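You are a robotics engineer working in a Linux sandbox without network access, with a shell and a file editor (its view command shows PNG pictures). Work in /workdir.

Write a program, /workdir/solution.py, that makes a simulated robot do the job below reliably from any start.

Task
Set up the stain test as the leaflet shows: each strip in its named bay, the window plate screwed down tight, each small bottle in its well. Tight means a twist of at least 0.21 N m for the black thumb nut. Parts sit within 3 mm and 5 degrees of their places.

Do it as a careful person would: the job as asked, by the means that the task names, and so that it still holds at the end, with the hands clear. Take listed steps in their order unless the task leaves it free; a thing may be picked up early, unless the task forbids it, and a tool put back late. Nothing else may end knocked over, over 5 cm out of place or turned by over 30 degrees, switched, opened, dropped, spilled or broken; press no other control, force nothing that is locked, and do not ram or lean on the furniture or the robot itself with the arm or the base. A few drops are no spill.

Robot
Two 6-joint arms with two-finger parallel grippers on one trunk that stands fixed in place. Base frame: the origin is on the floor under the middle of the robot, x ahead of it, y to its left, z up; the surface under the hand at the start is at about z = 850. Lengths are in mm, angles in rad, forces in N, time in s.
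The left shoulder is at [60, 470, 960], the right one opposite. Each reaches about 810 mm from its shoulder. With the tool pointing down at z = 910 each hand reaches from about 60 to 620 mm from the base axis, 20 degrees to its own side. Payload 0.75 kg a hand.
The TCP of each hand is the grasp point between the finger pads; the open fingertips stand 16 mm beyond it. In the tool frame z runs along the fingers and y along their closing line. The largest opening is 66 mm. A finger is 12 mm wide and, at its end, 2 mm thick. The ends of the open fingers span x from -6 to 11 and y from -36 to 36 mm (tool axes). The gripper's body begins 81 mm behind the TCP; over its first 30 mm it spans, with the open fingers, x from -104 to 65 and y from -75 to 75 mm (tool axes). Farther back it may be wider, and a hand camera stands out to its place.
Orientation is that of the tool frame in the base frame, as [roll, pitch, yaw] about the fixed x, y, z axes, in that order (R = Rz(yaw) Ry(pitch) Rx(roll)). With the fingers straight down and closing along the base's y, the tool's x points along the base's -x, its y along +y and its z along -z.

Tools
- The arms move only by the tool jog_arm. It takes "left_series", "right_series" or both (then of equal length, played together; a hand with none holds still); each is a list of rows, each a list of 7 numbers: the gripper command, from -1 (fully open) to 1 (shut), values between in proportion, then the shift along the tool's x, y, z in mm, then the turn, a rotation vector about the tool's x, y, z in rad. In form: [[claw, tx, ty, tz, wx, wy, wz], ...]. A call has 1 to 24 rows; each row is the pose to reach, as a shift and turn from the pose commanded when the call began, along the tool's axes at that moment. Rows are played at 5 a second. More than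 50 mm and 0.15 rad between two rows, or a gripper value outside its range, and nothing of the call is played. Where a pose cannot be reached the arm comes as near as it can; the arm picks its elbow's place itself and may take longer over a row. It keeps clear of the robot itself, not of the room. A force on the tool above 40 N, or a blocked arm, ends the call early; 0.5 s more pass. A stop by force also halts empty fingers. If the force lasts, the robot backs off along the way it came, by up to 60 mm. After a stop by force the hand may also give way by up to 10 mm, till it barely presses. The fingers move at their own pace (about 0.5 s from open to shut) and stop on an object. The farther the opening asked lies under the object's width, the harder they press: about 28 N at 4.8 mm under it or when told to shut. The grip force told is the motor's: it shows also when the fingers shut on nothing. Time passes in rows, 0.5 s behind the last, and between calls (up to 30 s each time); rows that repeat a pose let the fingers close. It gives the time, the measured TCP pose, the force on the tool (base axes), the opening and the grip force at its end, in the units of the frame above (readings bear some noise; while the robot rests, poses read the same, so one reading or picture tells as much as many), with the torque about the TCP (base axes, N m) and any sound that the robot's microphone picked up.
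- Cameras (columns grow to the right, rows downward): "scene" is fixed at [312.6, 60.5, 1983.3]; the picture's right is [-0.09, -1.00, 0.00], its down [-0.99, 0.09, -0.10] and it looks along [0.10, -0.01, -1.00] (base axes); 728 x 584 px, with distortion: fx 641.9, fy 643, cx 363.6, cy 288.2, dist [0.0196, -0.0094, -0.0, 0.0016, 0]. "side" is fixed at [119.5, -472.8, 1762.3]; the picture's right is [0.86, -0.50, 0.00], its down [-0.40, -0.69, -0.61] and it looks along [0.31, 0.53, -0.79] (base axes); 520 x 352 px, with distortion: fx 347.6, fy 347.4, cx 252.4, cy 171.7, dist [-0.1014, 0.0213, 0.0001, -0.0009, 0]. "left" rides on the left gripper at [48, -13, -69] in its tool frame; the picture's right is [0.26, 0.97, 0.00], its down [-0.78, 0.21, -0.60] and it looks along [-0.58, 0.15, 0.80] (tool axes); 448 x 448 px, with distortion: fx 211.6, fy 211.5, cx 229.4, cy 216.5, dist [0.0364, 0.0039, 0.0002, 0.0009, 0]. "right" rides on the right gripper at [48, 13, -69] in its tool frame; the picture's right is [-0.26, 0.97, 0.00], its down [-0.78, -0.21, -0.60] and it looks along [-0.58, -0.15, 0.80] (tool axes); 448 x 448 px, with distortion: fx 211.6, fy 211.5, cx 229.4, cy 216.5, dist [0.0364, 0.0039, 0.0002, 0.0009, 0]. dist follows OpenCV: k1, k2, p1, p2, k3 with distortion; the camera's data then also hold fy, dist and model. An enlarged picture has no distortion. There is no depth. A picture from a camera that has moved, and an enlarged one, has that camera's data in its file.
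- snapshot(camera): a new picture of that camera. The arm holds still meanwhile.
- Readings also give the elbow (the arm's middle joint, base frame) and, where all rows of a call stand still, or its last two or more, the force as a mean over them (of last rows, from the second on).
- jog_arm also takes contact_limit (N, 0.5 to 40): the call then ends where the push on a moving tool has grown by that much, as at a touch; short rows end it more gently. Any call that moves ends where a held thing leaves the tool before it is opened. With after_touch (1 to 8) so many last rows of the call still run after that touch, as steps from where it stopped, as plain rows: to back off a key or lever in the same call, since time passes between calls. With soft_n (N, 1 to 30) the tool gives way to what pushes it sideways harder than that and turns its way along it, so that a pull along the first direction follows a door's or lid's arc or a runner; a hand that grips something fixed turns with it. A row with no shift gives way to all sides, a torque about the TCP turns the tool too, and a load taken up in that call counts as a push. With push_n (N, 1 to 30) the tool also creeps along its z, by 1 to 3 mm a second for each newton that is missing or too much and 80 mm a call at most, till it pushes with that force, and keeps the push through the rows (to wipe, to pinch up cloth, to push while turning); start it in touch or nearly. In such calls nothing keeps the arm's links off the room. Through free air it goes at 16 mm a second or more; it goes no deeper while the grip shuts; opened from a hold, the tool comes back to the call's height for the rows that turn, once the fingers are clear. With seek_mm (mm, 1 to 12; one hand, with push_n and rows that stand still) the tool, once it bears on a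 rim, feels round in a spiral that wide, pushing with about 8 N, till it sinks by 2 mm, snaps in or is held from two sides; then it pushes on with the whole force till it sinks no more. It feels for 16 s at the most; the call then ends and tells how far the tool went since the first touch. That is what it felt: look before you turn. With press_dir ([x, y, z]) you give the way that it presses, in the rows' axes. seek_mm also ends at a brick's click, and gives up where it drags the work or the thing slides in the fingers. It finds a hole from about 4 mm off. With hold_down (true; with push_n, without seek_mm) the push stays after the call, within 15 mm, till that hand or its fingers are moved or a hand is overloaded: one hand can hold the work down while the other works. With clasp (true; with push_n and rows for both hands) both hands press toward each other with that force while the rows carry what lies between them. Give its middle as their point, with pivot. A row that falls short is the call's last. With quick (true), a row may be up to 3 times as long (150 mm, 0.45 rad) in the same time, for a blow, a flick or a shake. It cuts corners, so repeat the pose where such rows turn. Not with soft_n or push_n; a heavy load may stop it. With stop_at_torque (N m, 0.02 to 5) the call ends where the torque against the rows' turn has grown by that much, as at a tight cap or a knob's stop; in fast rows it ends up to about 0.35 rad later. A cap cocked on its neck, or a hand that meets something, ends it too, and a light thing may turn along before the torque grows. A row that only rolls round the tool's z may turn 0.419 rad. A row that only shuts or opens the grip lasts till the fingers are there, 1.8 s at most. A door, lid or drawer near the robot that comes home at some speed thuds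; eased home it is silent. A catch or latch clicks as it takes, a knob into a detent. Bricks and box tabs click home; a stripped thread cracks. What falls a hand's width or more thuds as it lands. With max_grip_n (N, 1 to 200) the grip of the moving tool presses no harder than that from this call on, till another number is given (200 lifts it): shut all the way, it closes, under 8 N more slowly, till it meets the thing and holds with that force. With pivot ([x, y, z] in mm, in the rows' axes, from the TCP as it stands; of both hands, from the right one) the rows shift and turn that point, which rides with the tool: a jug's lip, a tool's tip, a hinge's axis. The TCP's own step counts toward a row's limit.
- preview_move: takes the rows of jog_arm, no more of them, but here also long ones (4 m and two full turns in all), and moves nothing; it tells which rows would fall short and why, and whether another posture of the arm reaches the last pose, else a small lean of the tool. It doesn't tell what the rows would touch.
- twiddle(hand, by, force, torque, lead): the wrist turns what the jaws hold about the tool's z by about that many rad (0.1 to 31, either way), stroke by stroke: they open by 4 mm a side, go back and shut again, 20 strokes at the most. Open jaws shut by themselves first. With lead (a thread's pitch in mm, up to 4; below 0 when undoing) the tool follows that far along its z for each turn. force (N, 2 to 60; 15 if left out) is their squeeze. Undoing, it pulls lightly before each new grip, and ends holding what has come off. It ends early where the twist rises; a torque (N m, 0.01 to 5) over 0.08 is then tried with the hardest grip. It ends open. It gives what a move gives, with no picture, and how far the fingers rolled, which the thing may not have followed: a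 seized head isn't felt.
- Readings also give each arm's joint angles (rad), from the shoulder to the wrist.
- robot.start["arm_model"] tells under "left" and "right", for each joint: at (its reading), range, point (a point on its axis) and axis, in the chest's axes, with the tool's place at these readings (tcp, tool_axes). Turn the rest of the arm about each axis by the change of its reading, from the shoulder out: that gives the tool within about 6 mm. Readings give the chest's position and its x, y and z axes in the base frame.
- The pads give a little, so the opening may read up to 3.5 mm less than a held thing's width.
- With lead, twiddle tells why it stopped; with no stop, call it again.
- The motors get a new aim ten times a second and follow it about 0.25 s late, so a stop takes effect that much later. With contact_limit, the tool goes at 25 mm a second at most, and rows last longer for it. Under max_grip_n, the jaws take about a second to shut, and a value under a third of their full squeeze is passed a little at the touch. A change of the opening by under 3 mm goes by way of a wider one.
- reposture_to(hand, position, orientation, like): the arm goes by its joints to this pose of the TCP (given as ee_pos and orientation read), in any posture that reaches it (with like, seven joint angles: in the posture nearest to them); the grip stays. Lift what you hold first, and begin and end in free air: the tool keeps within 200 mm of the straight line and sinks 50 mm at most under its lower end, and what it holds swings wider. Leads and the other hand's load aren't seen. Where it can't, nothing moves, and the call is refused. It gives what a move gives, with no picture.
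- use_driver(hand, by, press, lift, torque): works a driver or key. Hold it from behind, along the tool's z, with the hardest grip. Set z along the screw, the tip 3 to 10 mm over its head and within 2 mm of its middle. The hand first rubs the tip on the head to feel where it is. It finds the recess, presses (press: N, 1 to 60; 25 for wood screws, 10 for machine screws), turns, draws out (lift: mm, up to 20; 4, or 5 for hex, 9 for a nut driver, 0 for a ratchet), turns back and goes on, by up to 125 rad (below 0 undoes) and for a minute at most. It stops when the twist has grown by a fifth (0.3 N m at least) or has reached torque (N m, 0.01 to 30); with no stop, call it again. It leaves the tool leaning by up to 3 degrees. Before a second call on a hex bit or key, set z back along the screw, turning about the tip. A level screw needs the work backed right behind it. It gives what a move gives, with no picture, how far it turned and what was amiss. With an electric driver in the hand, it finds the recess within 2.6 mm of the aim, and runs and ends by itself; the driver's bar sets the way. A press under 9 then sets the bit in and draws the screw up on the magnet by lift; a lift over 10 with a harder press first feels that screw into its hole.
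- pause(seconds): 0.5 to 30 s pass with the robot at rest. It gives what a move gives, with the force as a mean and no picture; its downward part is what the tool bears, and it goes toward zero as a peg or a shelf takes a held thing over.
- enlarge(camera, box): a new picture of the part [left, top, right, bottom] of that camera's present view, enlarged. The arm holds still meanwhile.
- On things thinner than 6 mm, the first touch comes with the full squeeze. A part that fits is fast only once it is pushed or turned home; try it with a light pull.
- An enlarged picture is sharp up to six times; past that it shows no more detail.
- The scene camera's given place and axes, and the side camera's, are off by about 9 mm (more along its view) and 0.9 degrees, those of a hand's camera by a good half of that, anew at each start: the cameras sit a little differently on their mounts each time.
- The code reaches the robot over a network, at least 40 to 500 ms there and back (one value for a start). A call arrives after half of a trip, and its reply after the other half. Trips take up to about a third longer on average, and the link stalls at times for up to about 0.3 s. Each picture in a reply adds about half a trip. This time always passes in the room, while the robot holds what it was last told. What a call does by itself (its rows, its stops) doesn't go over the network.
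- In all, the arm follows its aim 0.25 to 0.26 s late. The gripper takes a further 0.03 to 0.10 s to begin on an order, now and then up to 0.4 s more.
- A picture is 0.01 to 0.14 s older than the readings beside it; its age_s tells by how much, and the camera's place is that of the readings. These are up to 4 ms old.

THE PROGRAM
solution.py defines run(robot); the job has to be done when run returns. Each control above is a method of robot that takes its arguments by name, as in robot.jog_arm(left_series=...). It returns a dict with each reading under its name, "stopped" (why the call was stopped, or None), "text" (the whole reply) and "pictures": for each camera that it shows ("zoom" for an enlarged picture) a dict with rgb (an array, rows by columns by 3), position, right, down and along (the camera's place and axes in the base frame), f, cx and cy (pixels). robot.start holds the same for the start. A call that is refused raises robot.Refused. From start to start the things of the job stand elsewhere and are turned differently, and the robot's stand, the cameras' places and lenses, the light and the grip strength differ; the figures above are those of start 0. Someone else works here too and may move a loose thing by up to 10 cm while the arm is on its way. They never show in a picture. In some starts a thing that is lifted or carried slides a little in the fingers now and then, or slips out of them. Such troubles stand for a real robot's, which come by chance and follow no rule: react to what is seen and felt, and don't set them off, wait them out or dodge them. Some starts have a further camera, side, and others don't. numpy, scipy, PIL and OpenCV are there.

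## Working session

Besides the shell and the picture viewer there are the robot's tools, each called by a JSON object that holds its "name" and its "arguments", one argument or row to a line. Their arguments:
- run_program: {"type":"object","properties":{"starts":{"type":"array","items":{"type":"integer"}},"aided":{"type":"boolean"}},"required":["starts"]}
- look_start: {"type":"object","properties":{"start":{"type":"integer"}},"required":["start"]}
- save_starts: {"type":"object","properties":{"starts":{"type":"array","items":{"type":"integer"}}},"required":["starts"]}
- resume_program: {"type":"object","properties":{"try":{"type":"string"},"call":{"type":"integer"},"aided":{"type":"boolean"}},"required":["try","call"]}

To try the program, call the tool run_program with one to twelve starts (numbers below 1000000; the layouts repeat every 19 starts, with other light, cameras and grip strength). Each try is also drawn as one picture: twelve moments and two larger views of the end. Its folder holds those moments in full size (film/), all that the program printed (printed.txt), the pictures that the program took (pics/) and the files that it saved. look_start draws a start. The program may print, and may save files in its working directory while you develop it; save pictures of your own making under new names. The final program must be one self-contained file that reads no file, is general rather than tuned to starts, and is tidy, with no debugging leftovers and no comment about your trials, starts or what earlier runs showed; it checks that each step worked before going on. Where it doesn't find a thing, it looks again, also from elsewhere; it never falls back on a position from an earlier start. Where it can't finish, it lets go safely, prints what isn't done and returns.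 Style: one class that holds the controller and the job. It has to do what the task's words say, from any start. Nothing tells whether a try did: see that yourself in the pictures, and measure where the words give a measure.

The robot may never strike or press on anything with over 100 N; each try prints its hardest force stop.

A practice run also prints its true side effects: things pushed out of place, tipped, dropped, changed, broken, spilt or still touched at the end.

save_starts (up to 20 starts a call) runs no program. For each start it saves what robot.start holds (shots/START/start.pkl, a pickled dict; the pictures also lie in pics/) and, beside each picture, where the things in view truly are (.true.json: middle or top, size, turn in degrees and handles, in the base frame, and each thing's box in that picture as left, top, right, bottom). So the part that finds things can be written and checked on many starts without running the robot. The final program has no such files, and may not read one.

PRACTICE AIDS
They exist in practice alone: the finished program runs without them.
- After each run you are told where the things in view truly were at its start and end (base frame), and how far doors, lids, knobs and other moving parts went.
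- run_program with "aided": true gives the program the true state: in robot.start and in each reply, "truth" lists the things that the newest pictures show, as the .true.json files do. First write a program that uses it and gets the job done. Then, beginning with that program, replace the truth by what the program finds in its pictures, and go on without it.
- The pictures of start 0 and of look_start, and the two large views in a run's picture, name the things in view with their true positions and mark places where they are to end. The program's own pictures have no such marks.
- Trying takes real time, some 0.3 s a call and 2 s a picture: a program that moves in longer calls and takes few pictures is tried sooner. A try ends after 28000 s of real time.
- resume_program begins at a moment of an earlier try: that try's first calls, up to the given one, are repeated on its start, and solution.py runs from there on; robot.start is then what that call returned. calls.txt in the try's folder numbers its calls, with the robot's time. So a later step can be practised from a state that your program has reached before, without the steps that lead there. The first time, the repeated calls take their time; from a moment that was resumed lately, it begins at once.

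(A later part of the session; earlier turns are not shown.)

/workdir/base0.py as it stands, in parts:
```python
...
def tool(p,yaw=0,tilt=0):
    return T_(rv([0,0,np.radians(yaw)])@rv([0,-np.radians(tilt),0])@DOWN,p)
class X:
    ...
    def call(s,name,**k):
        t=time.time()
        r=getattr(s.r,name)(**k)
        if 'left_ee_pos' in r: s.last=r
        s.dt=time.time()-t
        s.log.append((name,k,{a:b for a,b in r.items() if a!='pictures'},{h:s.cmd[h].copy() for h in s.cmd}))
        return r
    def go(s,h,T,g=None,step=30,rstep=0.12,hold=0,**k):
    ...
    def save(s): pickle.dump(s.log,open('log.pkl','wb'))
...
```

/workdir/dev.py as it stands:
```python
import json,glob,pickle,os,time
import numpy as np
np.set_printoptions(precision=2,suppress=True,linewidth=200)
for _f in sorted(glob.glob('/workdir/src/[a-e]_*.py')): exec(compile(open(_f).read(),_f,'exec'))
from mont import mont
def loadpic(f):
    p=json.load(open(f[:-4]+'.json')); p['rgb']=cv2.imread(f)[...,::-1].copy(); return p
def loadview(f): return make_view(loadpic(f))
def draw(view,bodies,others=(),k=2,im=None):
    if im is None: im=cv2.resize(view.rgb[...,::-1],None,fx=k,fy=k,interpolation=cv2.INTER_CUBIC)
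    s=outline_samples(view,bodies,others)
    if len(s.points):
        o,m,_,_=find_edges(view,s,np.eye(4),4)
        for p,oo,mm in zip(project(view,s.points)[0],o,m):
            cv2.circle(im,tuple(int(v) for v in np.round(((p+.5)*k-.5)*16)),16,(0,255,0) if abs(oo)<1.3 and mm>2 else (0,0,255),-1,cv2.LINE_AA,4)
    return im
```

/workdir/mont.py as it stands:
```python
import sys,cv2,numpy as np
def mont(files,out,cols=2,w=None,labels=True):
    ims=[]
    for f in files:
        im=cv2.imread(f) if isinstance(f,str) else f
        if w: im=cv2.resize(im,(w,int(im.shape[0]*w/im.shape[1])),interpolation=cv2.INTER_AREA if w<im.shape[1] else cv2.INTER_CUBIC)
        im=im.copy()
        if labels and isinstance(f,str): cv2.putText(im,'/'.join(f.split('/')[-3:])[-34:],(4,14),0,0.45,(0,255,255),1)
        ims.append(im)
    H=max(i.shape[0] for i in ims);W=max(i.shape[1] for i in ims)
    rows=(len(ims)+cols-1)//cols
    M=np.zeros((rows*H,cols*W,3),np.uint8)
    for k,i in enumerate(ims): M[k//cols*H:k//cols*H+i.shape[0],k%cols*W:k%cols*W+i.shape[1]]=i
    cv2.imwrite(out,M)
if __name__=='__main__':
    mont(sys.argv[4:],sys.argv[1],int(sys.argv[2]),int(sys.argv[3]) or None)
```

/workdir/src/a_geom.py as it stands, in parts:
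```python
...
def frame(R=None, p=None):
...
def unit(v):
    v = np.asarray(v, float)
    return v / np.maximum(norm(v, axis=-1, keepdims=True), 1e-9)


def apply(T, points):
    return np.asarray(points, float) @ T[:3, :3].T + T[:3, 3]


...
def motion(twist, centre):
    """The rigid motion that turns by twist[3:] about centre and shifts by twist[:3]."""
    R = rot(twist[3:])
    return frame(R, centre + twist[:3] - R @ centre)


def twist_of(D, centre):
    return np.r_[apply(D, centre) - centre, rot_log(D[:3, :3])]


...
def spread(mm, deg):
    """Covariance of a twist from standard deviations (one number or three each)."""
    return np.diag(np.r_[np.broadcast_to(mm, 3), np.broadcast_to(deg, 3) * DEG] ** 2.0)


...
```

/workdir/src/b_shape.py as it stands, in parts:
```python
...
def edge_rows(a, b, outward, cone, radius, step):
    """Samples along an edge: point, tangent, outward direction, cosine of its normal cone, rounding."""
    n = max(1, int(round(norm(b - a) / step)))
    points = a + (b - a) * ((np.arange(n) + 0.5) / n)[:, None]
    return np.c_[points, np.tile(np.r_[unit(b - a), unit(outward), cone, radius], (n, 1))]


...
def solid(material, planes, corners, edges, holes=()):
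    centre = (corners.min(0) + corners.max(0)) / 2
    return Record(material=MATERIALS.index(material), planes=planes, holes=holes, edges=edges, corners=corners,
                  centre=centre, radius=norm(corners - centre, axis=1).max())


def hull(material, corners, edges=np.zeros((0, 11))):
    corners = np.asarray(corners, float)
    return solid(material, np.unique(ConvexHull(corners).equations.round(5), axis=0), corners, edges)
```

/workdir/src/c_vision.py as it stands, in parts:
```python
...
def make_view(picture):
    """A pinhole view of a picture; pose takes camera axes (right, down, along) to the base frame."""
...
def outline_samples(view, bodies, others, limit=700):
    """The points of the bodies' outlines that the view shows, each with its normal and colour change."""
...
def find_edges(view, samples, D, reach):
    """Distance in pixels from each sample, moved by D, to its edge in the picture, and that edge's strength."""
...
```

View /workdir/v/a.png

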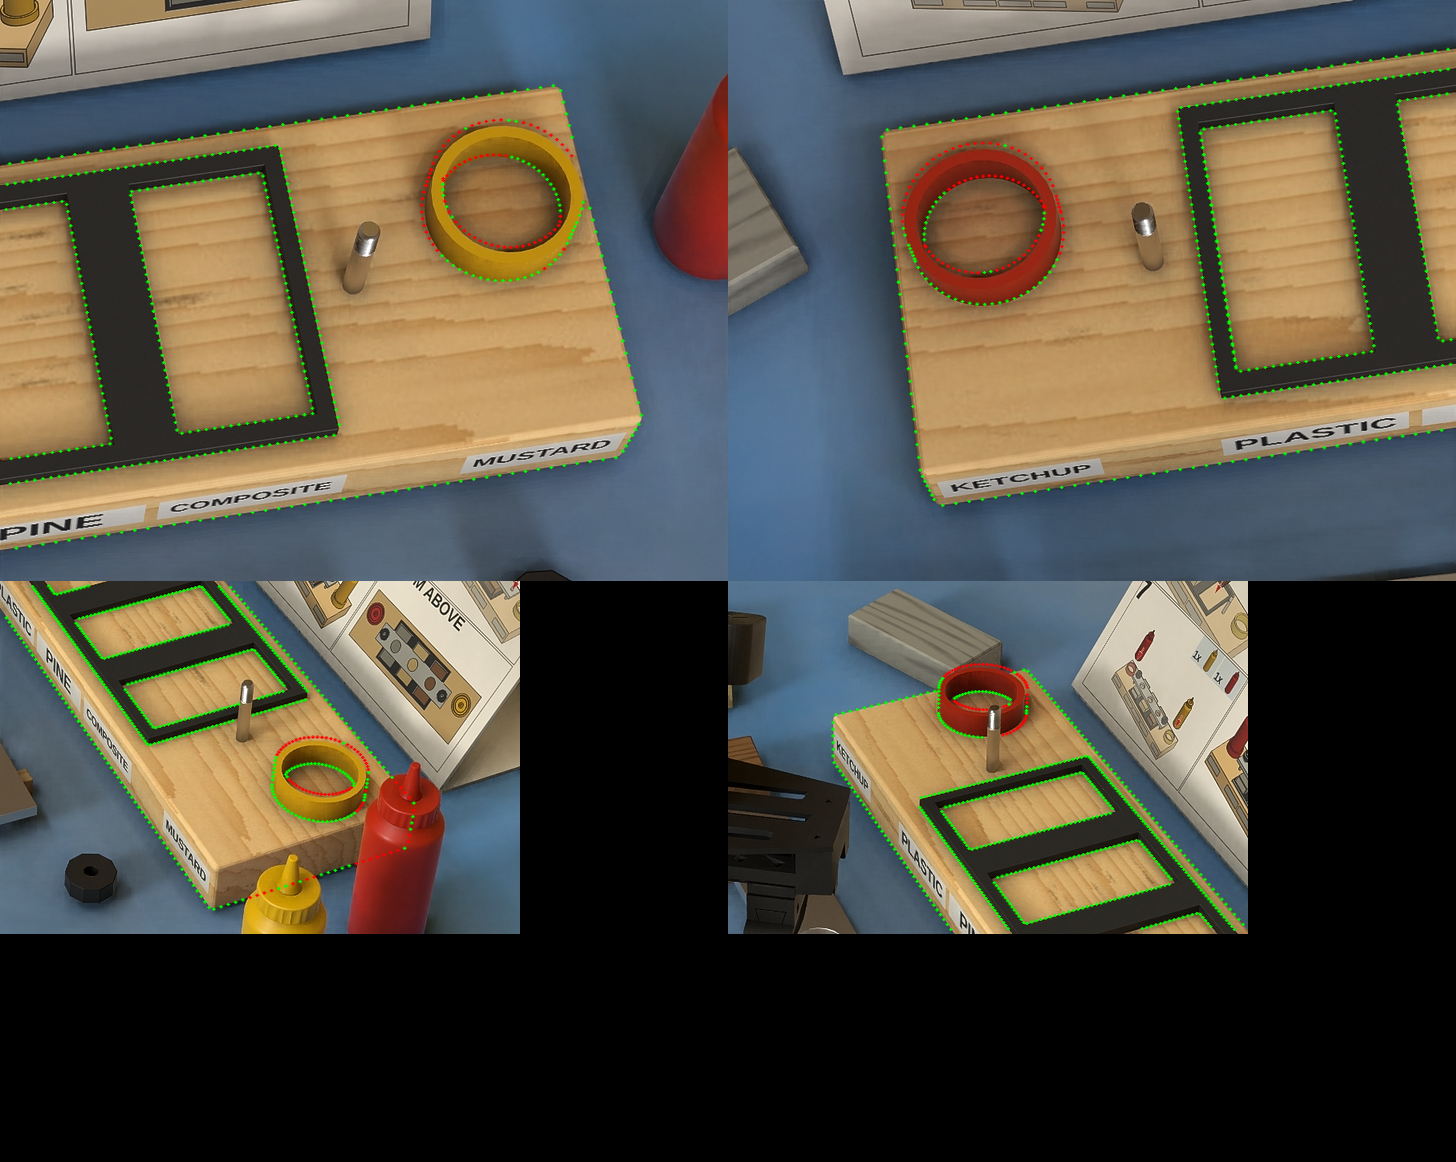

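```bash
cd /workdir; cat > e.py <<'E'
def run(robot):
    x=X(robot)
    for h,s in (('left',1),('right',-1)):
        x.go(h,tool([330,s*400,1150],0,0))
        x.go(h,tool([400,s*400,1130],-s*10,35))
        for g in (-1,-0.5,0.1,0.6,1):
            x.go(h,x.cmd[h],g=g,hold=6)
            r=x.call('snapshot',camera=h); print(h,g,x.last[h+'_gripper_width'],x.last[h+'_grasp_force'],len(x.log),{k:v for k,v in r['pictures'][h].items() if k in('f','cx','cy')})
            x.call('enlarge',camera=h,box=[114,102,344,332])
    x.save()
E
cat base0.py e.py > solution.py
```

```text
(no output)
```

{"name": "run_program", "arguments": {
  "starts": [0,9,17]
}}

```text
start 0: the program ran to its end; ended at 32 s after 34 calls; force stops 0; side effects: none; picture: runs/005_start0/film.png
truly, at the start (base frame, mm): plastic test strip middle [580.0, 422.0, 862.0], turned -124.0 degrees; pine test strip middle [407.0, 451.0, 862.0], turned -84.0 degrees; composite test strip middle [389.0, 341.0, 862.0], turned 129.0 degrees; window plate middle [342.0, 65.0, 868.0], turned -83.0 degrees; small ketchup bottle middle [468.0, -279.0, 920.0], turned -46.0 degrees; small mustard bottle middle [354.0, -303.0, 920.0], turned -33.0 degrees; black thumb nut middle [388.0, -165.0, 859.0], turned 173.0 degrees; black thumb nut middle [632.0, -309.0, 859.0], turned -60.0 degrees; plate rest middle [342.0, 65.0, 857.0], turned -83.0 degrees; stain test plank middle [510.0, 40.0, 894.0], turned -90.0 degrees
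truly, at the end (base frame, mm): plastic test strip middle [580.0, 422.0, 862.0], turned -124.0 degrees; pine test strip middle [407.0, 451.0, 862.0], turned -84.0 degrees; composite test strip middle [389.0, 341.0, 862.0], turned 129.0 degrees; window plate middle [342.0, 65.0, 868.0], turned -83.0 degrees; small ketchup bottle middle [468.0, -279.0, 920.0], turned -46.0 degrees; small mustard bottle middle [354.0, -303.0, 920.0], turned -33.0 degrees; black thumb nut middle [388.0, -165.0, 859.0], turned 173.0 degrees; black thumb nut middle [632.0, -309.0, 859.0], turned -60.0 degrees; plate rest middle [342.0, 65.0, 857.0], turned -83.0 degrees
left -1 66.2 0.0 4 {'f': 211.6, 'cx': 229.4, 'cy': 216.5}
left -0.5 50.1 0.0 7 {'f': 211.6, 'cx': 229.4, 'cy': 216.5}
left 0.1 30.0 0.0 10 {'f': 211.6, 'cx': 229.4, 'cy': 216.5}
left 0.6 12.9 0.0 13 {'f': 211.6, 'cx': 229.4, 'cy': 216.5}
left 1 0.1 21.8 16 {'f': 211.6, 'cx': 229.4, 'cy': 216.5}
right -1 66.1 0.1 21 {'f': 211.6, 'cx': 229.4, 'cy': 216.5}
right -0.5 50.3 0.0 24 {'f': 211.6, 'cx': 229.4, 'cy': 216.5}
right 0.1 30.1 0.0 27 {'f': 211.6, 'cx': 229.4, 'cy': 216.5}
right 0.6 12.8 0.0 30 {'f': 211.6, 'cx': 229.4, 'cy': 216.5}
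right 1 0.0 21.9 33 {'f': 211.6, 'cx': 229.4, 'cy': 216.5}

start 9: the program ran to its end; ended at 38 s after 34 calls; force stops 0; side effects: compass inlay is still touched; picture: runs/005_start9/film.png
truly, at the start (base frame, mm): plastic test strip middle [640.0, 206.0, 862.0], turned -87.0 degrees; pine test strip middle [492.0, 272.0, 862.0], turned -39.0 degrees; composite test strip middle [405.0, 95.0, 862.0], turned 72.0 degrees; window plate middle [408.0, -125.0, 868.0], turned -85.0 degrees; small ketchup bottle middle [521.0, -390.0, 920.0], turned 111.0 degrees; small mustard bottle middle [602.0, -495.0, 920.0], turned 79.0 degrees; black thumb nut middle [588.0, -427.0, 859.0], turned 65.0 degrees; black thumb nut middle [385.0, -349.0, 859.0], turned -175.0 degrees; plate rest middle [408.0, -125.0, 857.0], turned -85.0 degrees; stain test plank middle [560.0, -110.0, 894.0], turned -90.0 degrees
truly, at the end (base frame, mm): plastic test strip middle [640.0, 206.0, 862.0], turned -87.0 degrees; pine test strip middle [492.0, 272.0, 862.0], turned -39.0 degrees; composite test strip middle [405.0, 95.0, 862.0], turned 72.0 degrees; window plate middle [408.0, -125.0, 868.0], turned -85.0 degrees; small ketchup bottle middle [521.0, -390.0, 920.0], turned 111.0 degrees; small mustard bottle middle [602.0, -495.0, 920.0], turned 79.0 degrees; black thumb nut middle [588.0, -427.0, 859.0], turned 65.0 degrees; black thumb nut middle [385.0, -349.0, 859.0], turned -175.0 degrees; plate rest middle [408.0, -125.0, 857.0], turned -85.0 degrees; compass deck inlay middle [481.0, 780.0, 1209.0], turned -88.0 degrees; stain test plank middle [560.0, -110.0, 894.0], turned -90.0 degrees
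left -1 65.6 0.0 4 {'f': 211.6, 'cx': 229.4, 'cy': 216.5}
left -0.5 49.8 0.1 7 {'f': 211.6, 'cx': 229.4, 'cy': 216.5}
left 0.1 29.6 0.1 10 {'f': 211.6, 'cx': 229.4, 'cy': 216.5}
left 0.6 12.7 0.0 13 {'f': 211.6, 'cx': 229.4, 'cy': 216.5}
left 1 0.0 25.6 16 {'f': 211.6, 'cx': 229.4, 'cy': 216.5}
right -1 65.7 0.0 21 {'f': 211.6, 'cx': 229.4, 'cy': 216.5}
right -0.5 49.9 0.0 24 {'f': 211.6, 'cx': 229.4, 'cy': 216.5}
right 0.1 29.9 0.2 27 {'f': 211.6, 'cx': 229.4, 'cy': 216.5}
right 0.6 13.3 0.0 30 {'f': 211.6, 'cx': 229.4, 'cy': 216.5}
right 1 0.0 25.6 33 {'f': 211.6, 'cx': 229.4, 'cy': 216.5}

start 17: the program ran to its end; ended at 39 s after 34 calls; force stops 0; side effects: none; picture: runs/005_start17/film.png
truly, at the start (base frame, mm): plastic test strip middle [681.0, 258.0, 862.0], turned -107.0 degrees; pine test strip middle [627.0, 386.0, 862.0], turned 95.0 degrees; composite test strip middle [415.0, 332.0, 862.0], turned 92.0 degrees; window plate middle [340.0, 20.0, 868.0], turned -96.0 degrees; small ketchup bottle middle [518.0, -471.0, 920.0], turned -172.0 degrees; small mustard bottle middle [453.0, -357.0, 920.0], turned 32.0 degrees; black thumb nut middle [394.0, -195.0, 859.0], turned 54.0 degrees; black thumb nut middle [533.0, -332.0, 859.0], turned -69.0 degrees; plate rest middle [340.0, 20.0, 857.0], turned -96.0 degrees; stain test plank middle [510.0, -10.0, 894.0], turned -90.0 degrees
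truly, at the end (base frame, mm): plastic test strip middle [681.0, 258.0, 862.0], turned -107.0 degrees; pine test strip middle [627.0, 386.0, 862.0], turned 95.0 degrees; composite test strip middle [415.0, 332.0, 862.0], turned 92.0 degrees; window plate middle [340.0, 20.0, 868.0], turned -96.0 degrees; small ketchup bottle middle [518.0, -471.0, 920.0], turned -172.0 degrees; small mustard bottle middle [453.0, -357.0, 920.0], turned 32.0 degrees; black thumb nut middle [394.0, -195.0, 859.0], turned 54.0 degrees; black thumb nut middle [533.0, -332.0, 859.0], turned -69.0 degrees
left -1 66.2 0.0 4 {'f': 211.6, 'cx': 229.4, 'cy': 216.5}
left -0.5 50.1 0.0 7 {'f': 211.6, 'cx': 229.4, 'cy': 216.5}
left 0.1 30.2 0.0 10 {'f': 211.6, 'cx': 229.4, 'cy': 216.5}
left 0.6 13.0 0.1 13 {'f': 211.6, 'cx': 229.4, 'cy': 216.5}
left 1 0.0 25.6 16 {'f': 211.6, 'cx': 229.4, 'cy': 216.5}
right -1 66.3 0.0 21 {'f': 211.6, 'cx': 229.4, 'cy': 216.5}
right -0.5 50.0 0.1 24 {'f': 211.6, 'cx': 229.4, 'cy': 216.5}
right 0.1 29.6 0.0 27 {'f': 211.6, 'cx': 229.4, 'cy': 216.5}
right 0.6 13.0 0.2 30 {'f': 211.6, 'cx': 229.4, 'cy': 216.5}
right 1 0.0 25.8 33 {'f': 211.6, 'cx': 229.4, 'cy': 216.5}
```

```bash
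cd /workdir; R=runs/005_start9; cat $R/printed.txt; head -1 runs/005_start{0,17}/printed.txt; python3 - <<'E'
from dev import *
fs=sorted(glob.glob('runs/005_start9/pics/*_left.png'))[1:]
ims=[]
for f in (fs[0],fs[2],fs[4],fs[3]):
    v=loadview(f); im=cv2.resize((255*(v.rgb[...,::-1]/255.)**0.55).astype(np.uint8),None,fx=1.7,fy=1.7,interpolation=cv2.INTER_CUBIC); ims.append(im)
mont(ims,'v/a.png',2)
E
```

```text
left -1 65.6 0.0 4 {'f': 211.6, 'cx': 229.4, 'cy': 216.5}
left -0.5 49.8 0.1 7 {'f': 211.6, 'cx': 229.4, 'cy': 216.5}
left 0.1 29.6 0.1 10 {'f': 211.6, 'cx': 229.4, 'cy': 216.5}
left 0.6 12.7 0.0 13 {'f': 211.6, 'cx': 229.4, 'cy': 216.5}
left 1 0.0 25.6 16 {'f': 211.6, 'cx': 229.4, 'cy': 216.5}
right -1 65.7 0.0 21 {'f': 211.6, 'cx': 229.4, 'cy': 216.5}
right -0.5 49.9 0.0 24 {'f': 211.6, 'cx': 229.4, 'cy': 216.5}
right 0.1 29.9 0.2 27 {'f': 211.6, 'cx': 229.4, 'cy': 216.5}
right 0.6 13.3 0.0 30 {'f': 211.6, 'cx': 229.4, 'cy': 216.5}
right 1 0.0 25.6 33 {'f': 211.6, 'cx': 229.4, 'cy': 216.5}
==> runs/005_start0/printed.txt <==
left -1 66.2 0.0 4 {'f': 211.6, 'cx': 229.4, 'cy': 216.5}

==> runs/005_start17/printed.txt <==
left -1 66.2 0.0 4 {'f': 211.6, 'cx': 229.4, 'cy': 216.5}
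```

View /workdir/v/a.png

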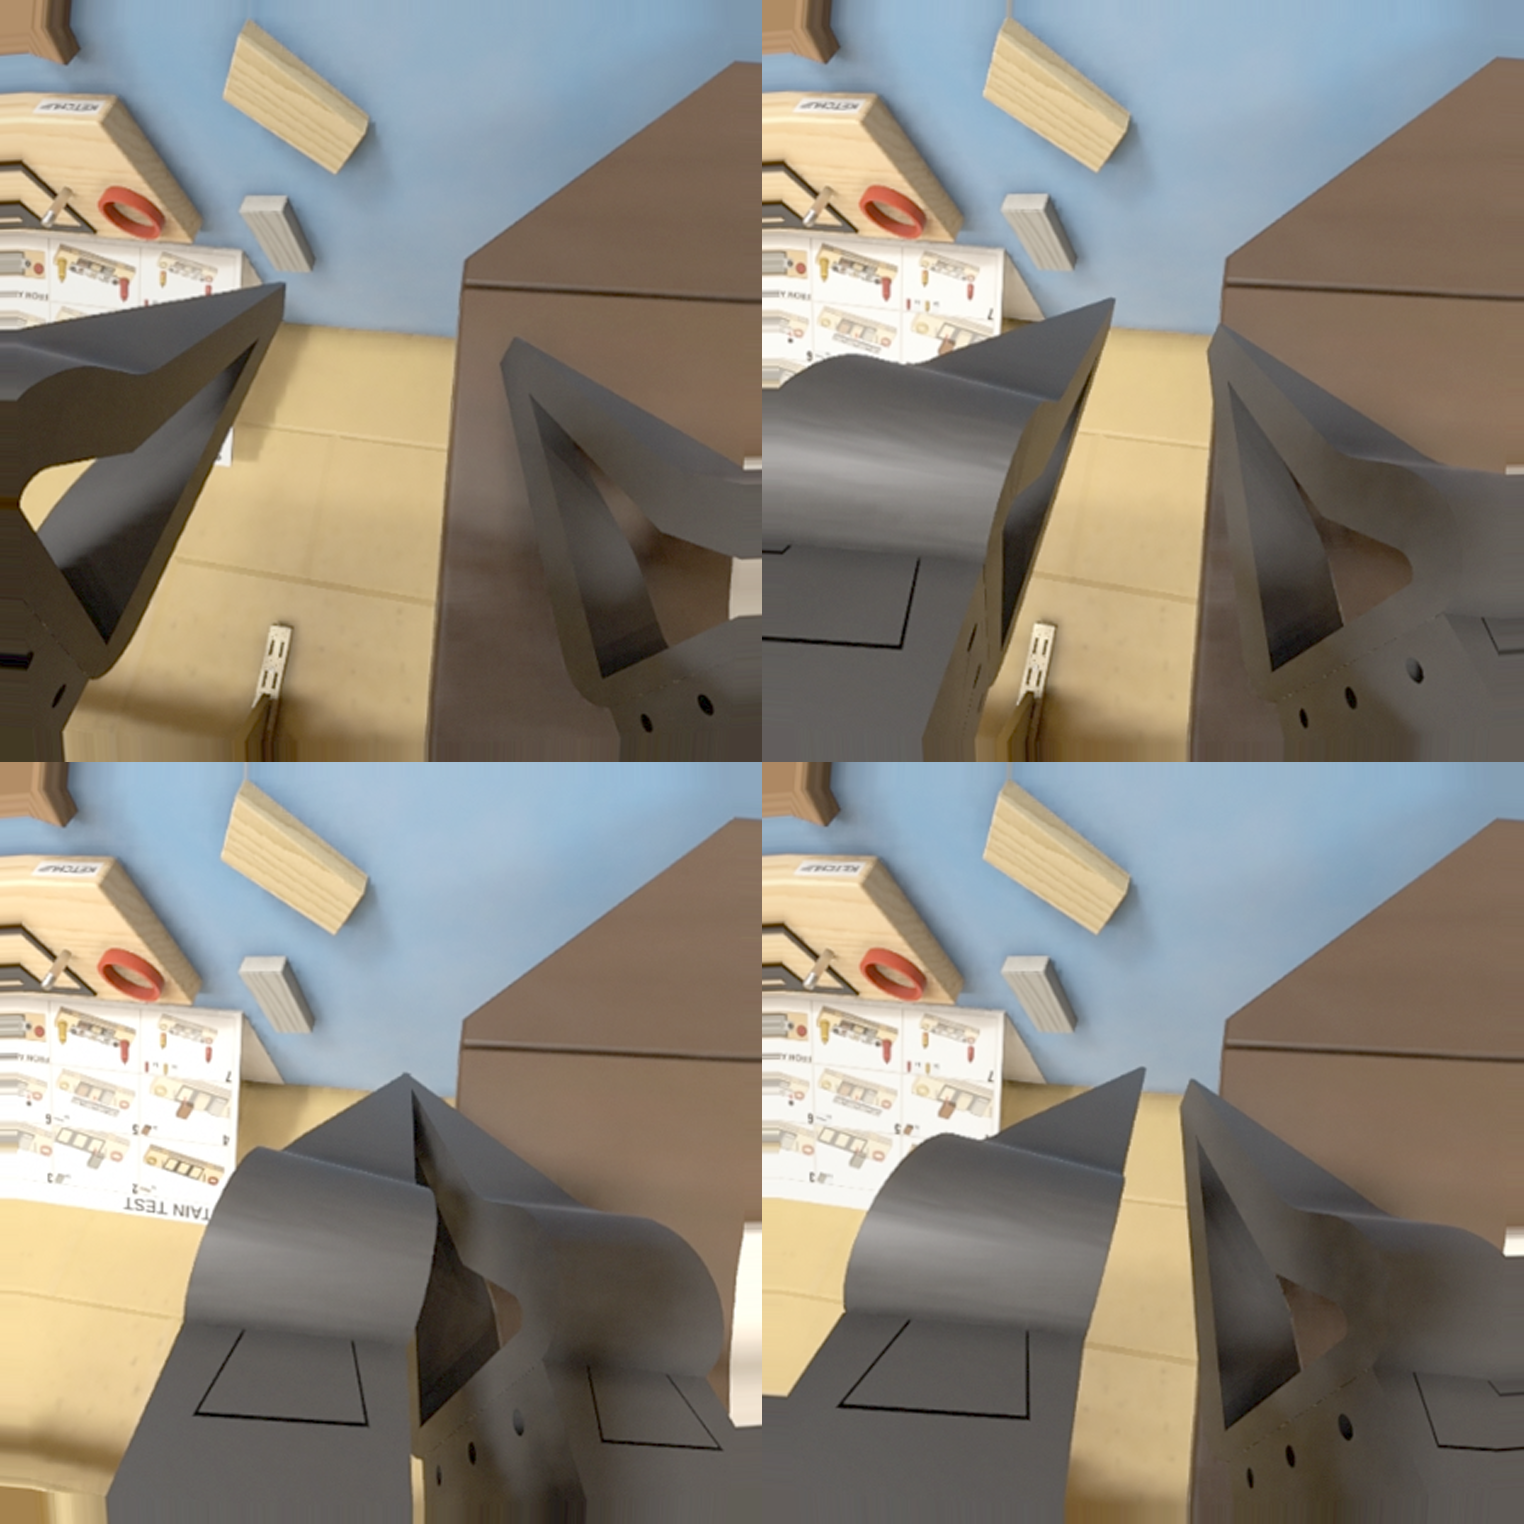

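```bash
cd /workdir
cat > t2.py <<'E'
from dev import *
Rc=np.array([[0.26,0.97,0],[-0.78,0.21,-0.6],[-0.58,0.15,0.8]]).T
d=pickle.load(open('shots/0/start.pkl','rb'))
for h in('left','right'):
    T=frame(Rotation.from_euler('xyz',d[h+'_orientation']).as_matrix(),d[h+'_ee_pos']); M=inv(T)@make_view(d['pictures'][h]).pose
    print(h,np.array2string(M,precision=4))
    if h=='left': ML=M
def tri(obs,s):
    A=[];b=[]
    for w,(u,v) in obs:
        u=(u+.5)/1.7-.5;v=(v+.5)/1.7-.5
        dd=unit(ML[:3,:3]@[(u-229.4)/211.6,(v-216.5)/211.6,1]);o=ML[:3,3]-[0,s*w/2,0]
        P=np.eye(3)-np.outer(dd,dd);A.append(P);b.append(P@o)
    A=np.vstack(A);b=np.concatenate(b);x=np.linalg.lstsq(A,b,rcond=None)[0]
    return x,np.abs(A@x-b).max()
W=[65.6,29.6,12.7,0]
for n,s,o in [('A tip',-1,[(285,284),(352,299),(383,306),(407,312)]),('A wincorner',-1,[(107,642),(241,646),None,None]),('A knee',-1,[(90,680),(228,688),None,None]),('A bump in',-1,[(155,372),(298,400),(361,412),(426,428)]),('A bump out',-1,[None,(150,365),(228,378),(275,386)]),('A base in',-1,[None,(222,562),(323,577),(412,575)]),('A base out',-1,[None,None,(83,548),(186,553)]),('A sq',-1,[None,(140,647),(266,655),(367,662)]),
  ('B tip',1,[(515,338),(458,324),(430,317),(407,312)]),('B tip2',1,[(501,365),(446,352),(419,345),None]),('B apex',1,[(531,394),(467,380),(435,372),None]),('B corner',1,[(602,678),(509,671),(463,667),(421,663)]),('B bump in',1,[None,(580,450),(535,445),(485,435)]),('B bump out',1,[None,(670,465),(623,452),(585,445)])]:
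    print(n,*tri([(w,p) for w,p in zip(W,o) if p],s))
E
python3 t2.py; python3 mont.py v/a.png 3 520 shots/{4,9,11,12,13,16}/pics/000_side.png
```

```text
left [[  0.257   -0.7756  -0.5766  47.7418]
 [  0.9664   0.2058   0.1539 -13.0273]
 [ -0.0007  -0.5968   0.8024 -69.9767]
 [  0.       0.       0.       1.    ]]
right [[ -0.254   -0.7755  -0.578   48.4985]
 [  0.9672  -0.2051  -0.1498  12.5946]
 [ -0.0024  -0.597    0.8022 -70.4264]
 [  0.       0.       0.       1.    ]]
A tip [ 4.11  3.08 18.09] 0.2533480154657415
A wincorner [-21.12  -2.96 -52.01] 0.3840525777025334
A knee [-23.51  -3.35 -55.99] 0.05841468004746986
A bump in [ 16.07  -0.95 -36.68] 1.1623169839689318
A bump out [ 15.81 -19.45 -34.81] 0.36761883332644985
A base in [ 17.86  -3.56 -56.9 ] 0.533146473215655
A base out [ 19.63 -20.25 -57.75] 0.1911410367307056
A sq [ 16.63  -6.67 -62.06] 0.3952499728685863
B tip [ 3.48  3.8  19.61] 0.17976603753774456
B tip2 [-6.16  3.75 19.23] 0.19542708461677583
B apex [-1.93  5.41  1.27] 0.1568280422535278
B corner [-20.54  10.58 -52.02] 0.3629680685207388
B bump in [ 15.73   9.29 -35.85] 0.6204110424209901
B bump out [ 15.91  24.91 -34.55] 0.2797688632372157
```

View /workdir/v/a.png

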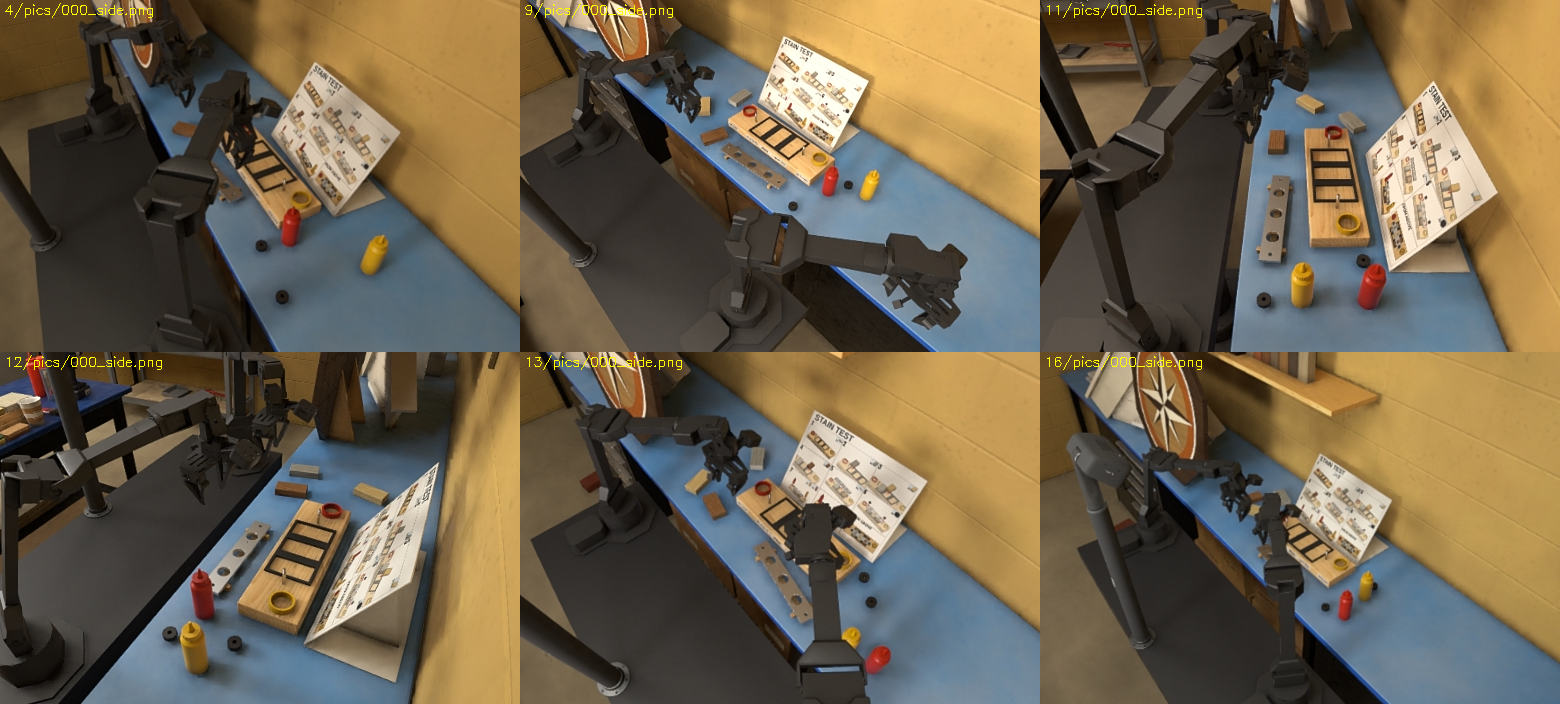

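```bash
cd /workdir; python3 - <<'E'
s=open('src/b_shape.py').read()
s=s[:s.index('def hull(')]+'''def hull(material, corners, edges=np.zeros((0, 11))):
    corners = np.asarray(corners, float)
    return solid(material, np.unique(ConvexHull(corners).equations.round(5), axis=0), corners, edges)


def wedge(material, tip, base, step=2.0):
    """The solid between two quadrilaterals, with samples on its long edges and round its tip."""
    tip, base = np.asarray(tip, float), np.asarray(base, float)
    middle, following = (tip.mean(0) + base.mean(0)) / 2, [1, 2, 3, 0]
    faces = unit(np.cross(base[following] - tip, tip[following] - base))
    faces *= np.sign((faces * (tip - middle)).sum(1))[:, None]
    end = unit(np.cross(tip[2] - tip[0], tip[3] - tip[1]))
    end *= np.sign(end @ (tip[0] - middle))
    edges = [(tip[i], base[i], faces[i], faces[i - 1]) for i in range(4)]
    edges += [(tip[i], tip[following[i]], faces[i], end) for i in range(4)]
    rows = [edge_rows(a, b, m + n, unit(m + n) @ m, 0.0, step) for a, b, m, n in edges]
    return hull(material, np.vstack([tip, base]), np.vstack(rows))

'''
open('src/b_shape.py','w').write(s)
E
cat > ba.py <<'E'
from dev import *
def rows_of(bodies):
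    return np.vstack([np.c_[apply(T,p.edges[:,:3]),p.edges[:,10]] for sh,T in bodies for p in sh])
def adjust(groups,g,free,sd,iters=4,reach=4,verbose=True):
    """groups: Record(items=[(view,builder(g)->bodies,others)],D,centre,cov); g dict. 'bias' = px growth of dark"""
    g=dict(g); g0=dict(g)
    for it in range(iters):
        n=len(free); H=np.diag([1/sd**2]*n); b=np.array([(g0[k]-g[k])/sd**2 for k in free]); keep=[];sh=[];res=[]
        cache={}
        for G in groups:
            Js=[];os_=[];ws=[]
            for v,build,others in G.items:
                if id(build) not in cache:
                    B=build(g); base=rows_of(B); dd=[]
                    for k in free:
                        for e in (1e-4,-1e-4):
                            r=rows_of(build({**g,k:g[k]+e}))
                            if r.shape==base.shape: break
                        dd.append((r-base)/e)
                    cache[id(build)]=B,np.array(dd)
                B,dd=cache[id(build)]
                s=outline_samples(v,[(a,G.D@T) for a,T in B],others,limit=500)
                if len(s.points)<5: continue
                o,m,P,N=find_edges(v,s,np.eye(4),reach)
                d=dd[:,s.index]
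                Jg=np.einsum('knc,nc->nk',d[...,:3]@G.D[:3,:3].T,N)+d[...,3].T*norm(N,axis=1)[:,None]
                if 'bias' in free:
                    dark=-np.sign(s.colour.sum(1))*(np.abs(norm(s.colour,axis=1)-1)<.01); Jg[:,free.index('bias')]=dark; o=o-g['bias']*dark
                Js.append(np.c_[Jg,N,np.cross(P-apply(G.D,G.centre),N)]);os_.append(o);ws.append(np.clip((m-1.2)/5,0,1)/(1+(o/(reach/3))**2)**2/(0.25+len(o)/60))
                res+=list(o[m>2]); sh.append(np.mean((np.abs(o)<1.3)&(m>2)))
            if not Js: continue
            J=np.vstack(Js);o=np.concatenate(os_);w=np.concatenate(ws)
            A=J.T@(J*w[:,None]);c=J.T@(w*o);pr=inv(G.cov);A[n:,n:]+=pr;c[n:]-=pr@twist_of(G.D,G.centre)
            Ki=inv(A[n:,n:]);H+=A[:n,:n]-A[:n,n:]@Ki@A[n:,:n];b+=c[:n]-A[:n,n:]@Ki@c[n:];keep.append((G,Ki,A[n:,:n],c[n:]))
        x=np.linalg.solve(H,b)
        for k,d in zip(free,x): g[k]+=d
        for G,Ki,B_,c in keep: G.D=motion(Ki@(c-B_@x),apply(G.D,G.centre))@G.D
        if verbose: print('it',it,'share %.3f med %.2f'%(np.mean(sh),np.median(np.abs(res))))
    print({k:'%.2f+-%.2f'%(g[k],s) for k,s in zip(free,np.sqrt(np.diag(inv(H))))})
    return g
def pose_of(r,h): return frame(Rotation.from_euler('xyz',r[h+'_orientation']).as_matrix(),r[h+'_ee_pos'])
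MOUNT={h:frame(np.array([[s*.2556,.9668,0],[-.7755,s*.205,-.597],[-.5772,s*.1526,.8022]]).T,[48,-s*13,-70]) for h,s in(('left',1),('right',-1))}
for h in MOUNT:
    u,_,vt=np.linalg.svd(MOUNT[h][:3,:3]); MOUNT[h][:3,:3]=u@vt
E
cat > t3.py <<'E'
from ba import *
F0=dict(tz=16,tx0=-5,tx1=5,ty0=0,ty1=2,bx0=-22.3,bx1=17,by0=6.8,by1=25,cy0=5.1,cy1=22.2,ty2=2,bias=0)
def fingers(g,w):
    g=Record(**g); out=[]
    for s in(1,-1):
        m=np.array([1,s,1]);o=np.array([0,w/2,0])
        tip=[[g.tx0,g.ty0,g.tz],[g.tx1,g.ty0,g.tz],[g.tx1,g.ty1,g.tz],[g.tx0,g.ty2,g.tz]]
        base=[[g.bx0,g.by0,-55],[g.bx1,g.cy0,-38],[g.bx1,g.cy1,-38],[g.bx0,g.by1,-55]]
        out.append(wedge('finger',(tip+o)*m,(base+o)*m))
        out.append(hull('finger',(np.array([[x,y,z] for x,z in[(17,-38),(22,-45),(22,-56),(19,-81),(-23,-81),(-24,-58),(-15,-52)] for y in(5,25)])+o)*m))
    return [(out,np.eye(4))]
if __name__=='__main__':
  groups=[];bs={}
  def builder(w):
    w=round(w*2)/2 if w<60 else 66
    if w not in bs: bs[w]=lambda g:fingers(g,w)
    return bs[w]
  for st in range(19):
    d=pickle.load(open(f'shots/{st}/start.pkl','rb'))
    for h in('left','right'):
        v=make_view(d['pictures'][h]);v.pose=MOUNT[h]
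        items=[(v,builder(66),[])]
        if st in(0,9,17):
            L=pickle.load(open(f'runs/005_start{st}/log.pkl','rb'))
            for i,(n,k,r,c) in enumerate(L):
                if k.get('camera')==h:
                    w=L[i-1 if n=='snapshot' else i-2][2][h+'_gripper_width']
                    if w<5: continue
                    v=loadview(glob.glob(f'runs/005_start{st}/pics/{i+1:03d}_*.png')[0]);v.pose=MOUNT[h];items.append((v,builder(w),[]))
        r=fit([items[0][0]],fingers(F0,66),[],[0,0,0],spread(3,0.4))
        groups.append(Record(items=items,D=r.D,centre=MOUNT[h][:3,3],cov=spread(3,0.35),st=st,h=h))
  g=adjust(groups,F0,['tx0','tx1','ty1','ty2','bx0','bx1','by0','by1','cy0','cy1','bias'],2,iters=4,reach=6)
  g=adjust(groups,g,['tx0','tx1','ty1','ty2','bx0','bx1','by0','by1','cy0','cy1','bias'],2,iters=4,reach=3)
  tw=np.array([twist_of(G.D,G.centre) for G in groups]);tw[:,3:]/=DEG
  print(tw.mean(0),tw.std(0));print(tw[::2].mean(0),tw[1::2].mean(0))
  pickle.dump((g,{(G.st,G.h):G.D for G in groups}),open('fing.pkl','wb'))
  ims=[]
  for G in groups[18:20]+groups[34:35]:
    for v,b,o in (G.items[1],G.items[6]): ims.append(draw(v,[(a,G.D@T) for a,T in b(g)],k=1.15))
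  mont(ims,'v/a.png',3)
E
time python3 t3.py
```

```text
Traceback (most recent call last):
  File "/workdir/t3.py", line 29, in <module>
    v=loadview(glob.glob(f'runs/005_start{st}/pics/{i+1:03d}_*.png')[0]);v.pose=MOUNT[h];items.append((v,builder(w),[]))
               ~~~~~~~~~~~~~~~~~~~~~~~~~~~~~~~~~~~~~~~~~~~~~~~~~~~~~^^^
IndexError: list index out of range

real	0m0.759s
user	0m0.732s
sys	0m0.147s
```

View /workdir/v/a.png

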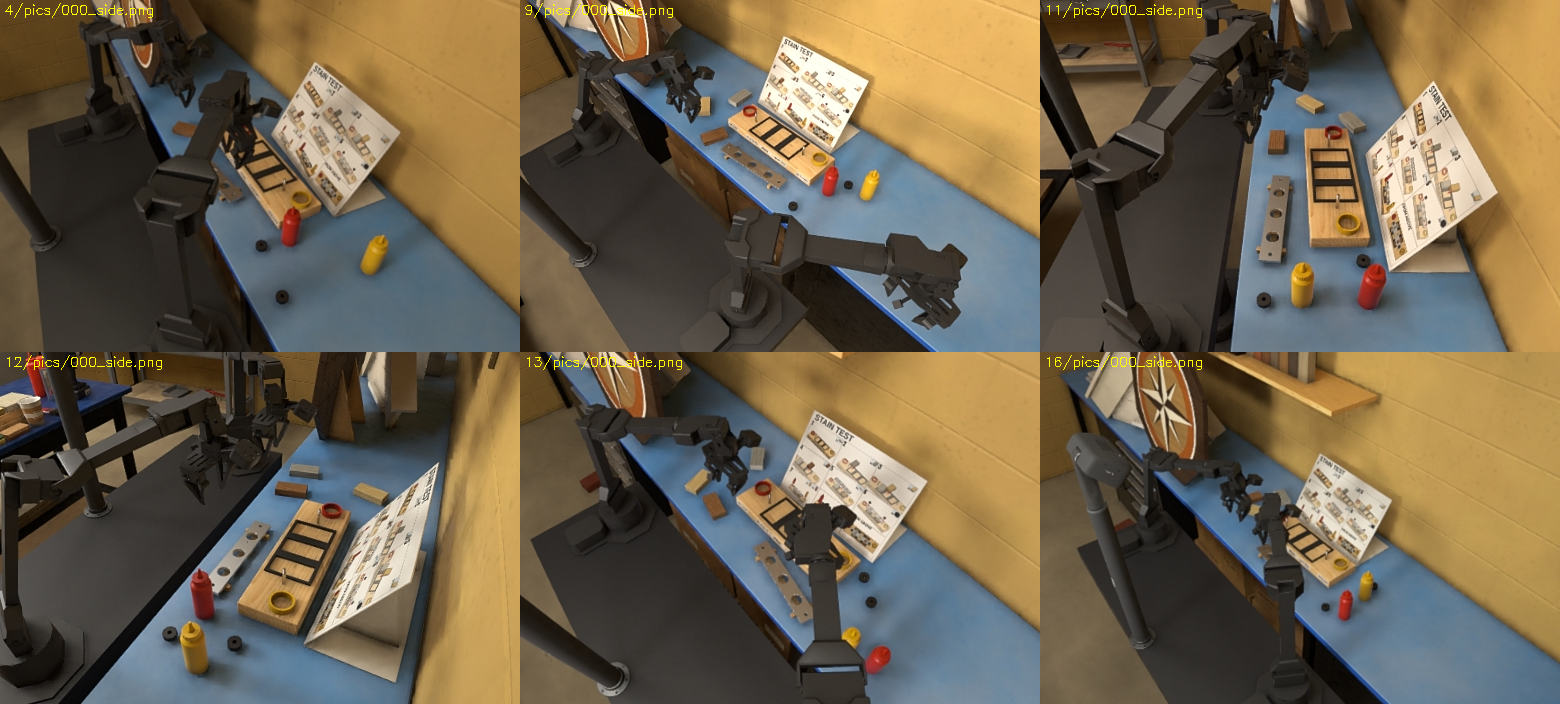

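```bash
cd /workdir; cat >> ba.py <<'E'
def run_pics(run):
    """[(call, kwargs, last readings, view)]"""
    L=pickle.load(open(run+'/log.pkl','rb')); fs=[f for f in sorted(glob.glob(run+'/pics/*.png')) if '/000_' not in f]; out=[];last=None
    for n,k,r,c in L:
        if 'left_ee_pos' in r: last=r;cmd=c
        if n in('snapshot','enlarge'): out.append((n,k,last,fs[len(out)],cmd))
    assert len(out)==len(fs)
    return out
E
python3 - <<'E'
s=open('t3.py').read()
a=s.index("            L=pickle");b=s.index("        r=fit(")
s=s[:a]+'''            for n,k,r,f,c in run_pics(f'runs/005_start{st}'):
                w=r[h+'_gripper_width']
                if k.get('camera')==h and w>5:
                    v=loadview(f);v.pose=MOUNT[h];items.append((v,builder(w),[]))
'''+s[b:]
open('t3.py','w').write(s)
E
rm v/a.png; time python3 t3.py
```

```text
it 0 share 0.518 med 0.96
it 1 share 0.637 med 0.61
it 2 share 0.878 med 0.26
it 3 share 0.953 med 0.16
{'tx0': '-0.65+-0.45', 'tx1': '9.38+-0.45', 'ty1': '1.77+-0.08', 'ty2': '2.00+-2.00', 'bx0': '-25.90+-0.45', 'bx1': '20.21+-0.44', 'by0': '7.00+-0.05', 'by1': '25.00+-2.00', 'cy0': '5.72+-0.07', 'cy1': '25.29+-0.14', 'bias': '-0.09+-0.05'}
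it 0 share 0.962 med 0.14
it 1 share 0.959 med 0.14
it 2 share 0.957 med 0.14
it 3 share 0.956 med 0.14
{'tx0': '-0.19+-0.45', 'tx1': '9.81+-0.45', 'ty1': '1.76+-0.08', 'ty2': '2.00+-2.00', 'bx0': '-25.52+-0.45', 'bx1': '20.59+-0.44', 'by0': '6.98+-0.05', 'by1': '25.00+-2.00', 'cy0': '5.71+-0.07', 'cy1': '25.31+-0.15', 'bias': '-0.08+-0.05'}
[ 0.1  -0.11 -1.39  0.02 -0.01 -0.05] [4.44 3.73 4.77 0.27 0.18 0.27]
[-0.29 -0.85 -0.2   0.09 -0.   -0.01] [ 0.49  0.63 -2.57 -0.06 -0.02 -0.09]
real	0m20.926s
user	0m8.929s
sys	0m12.158s
```

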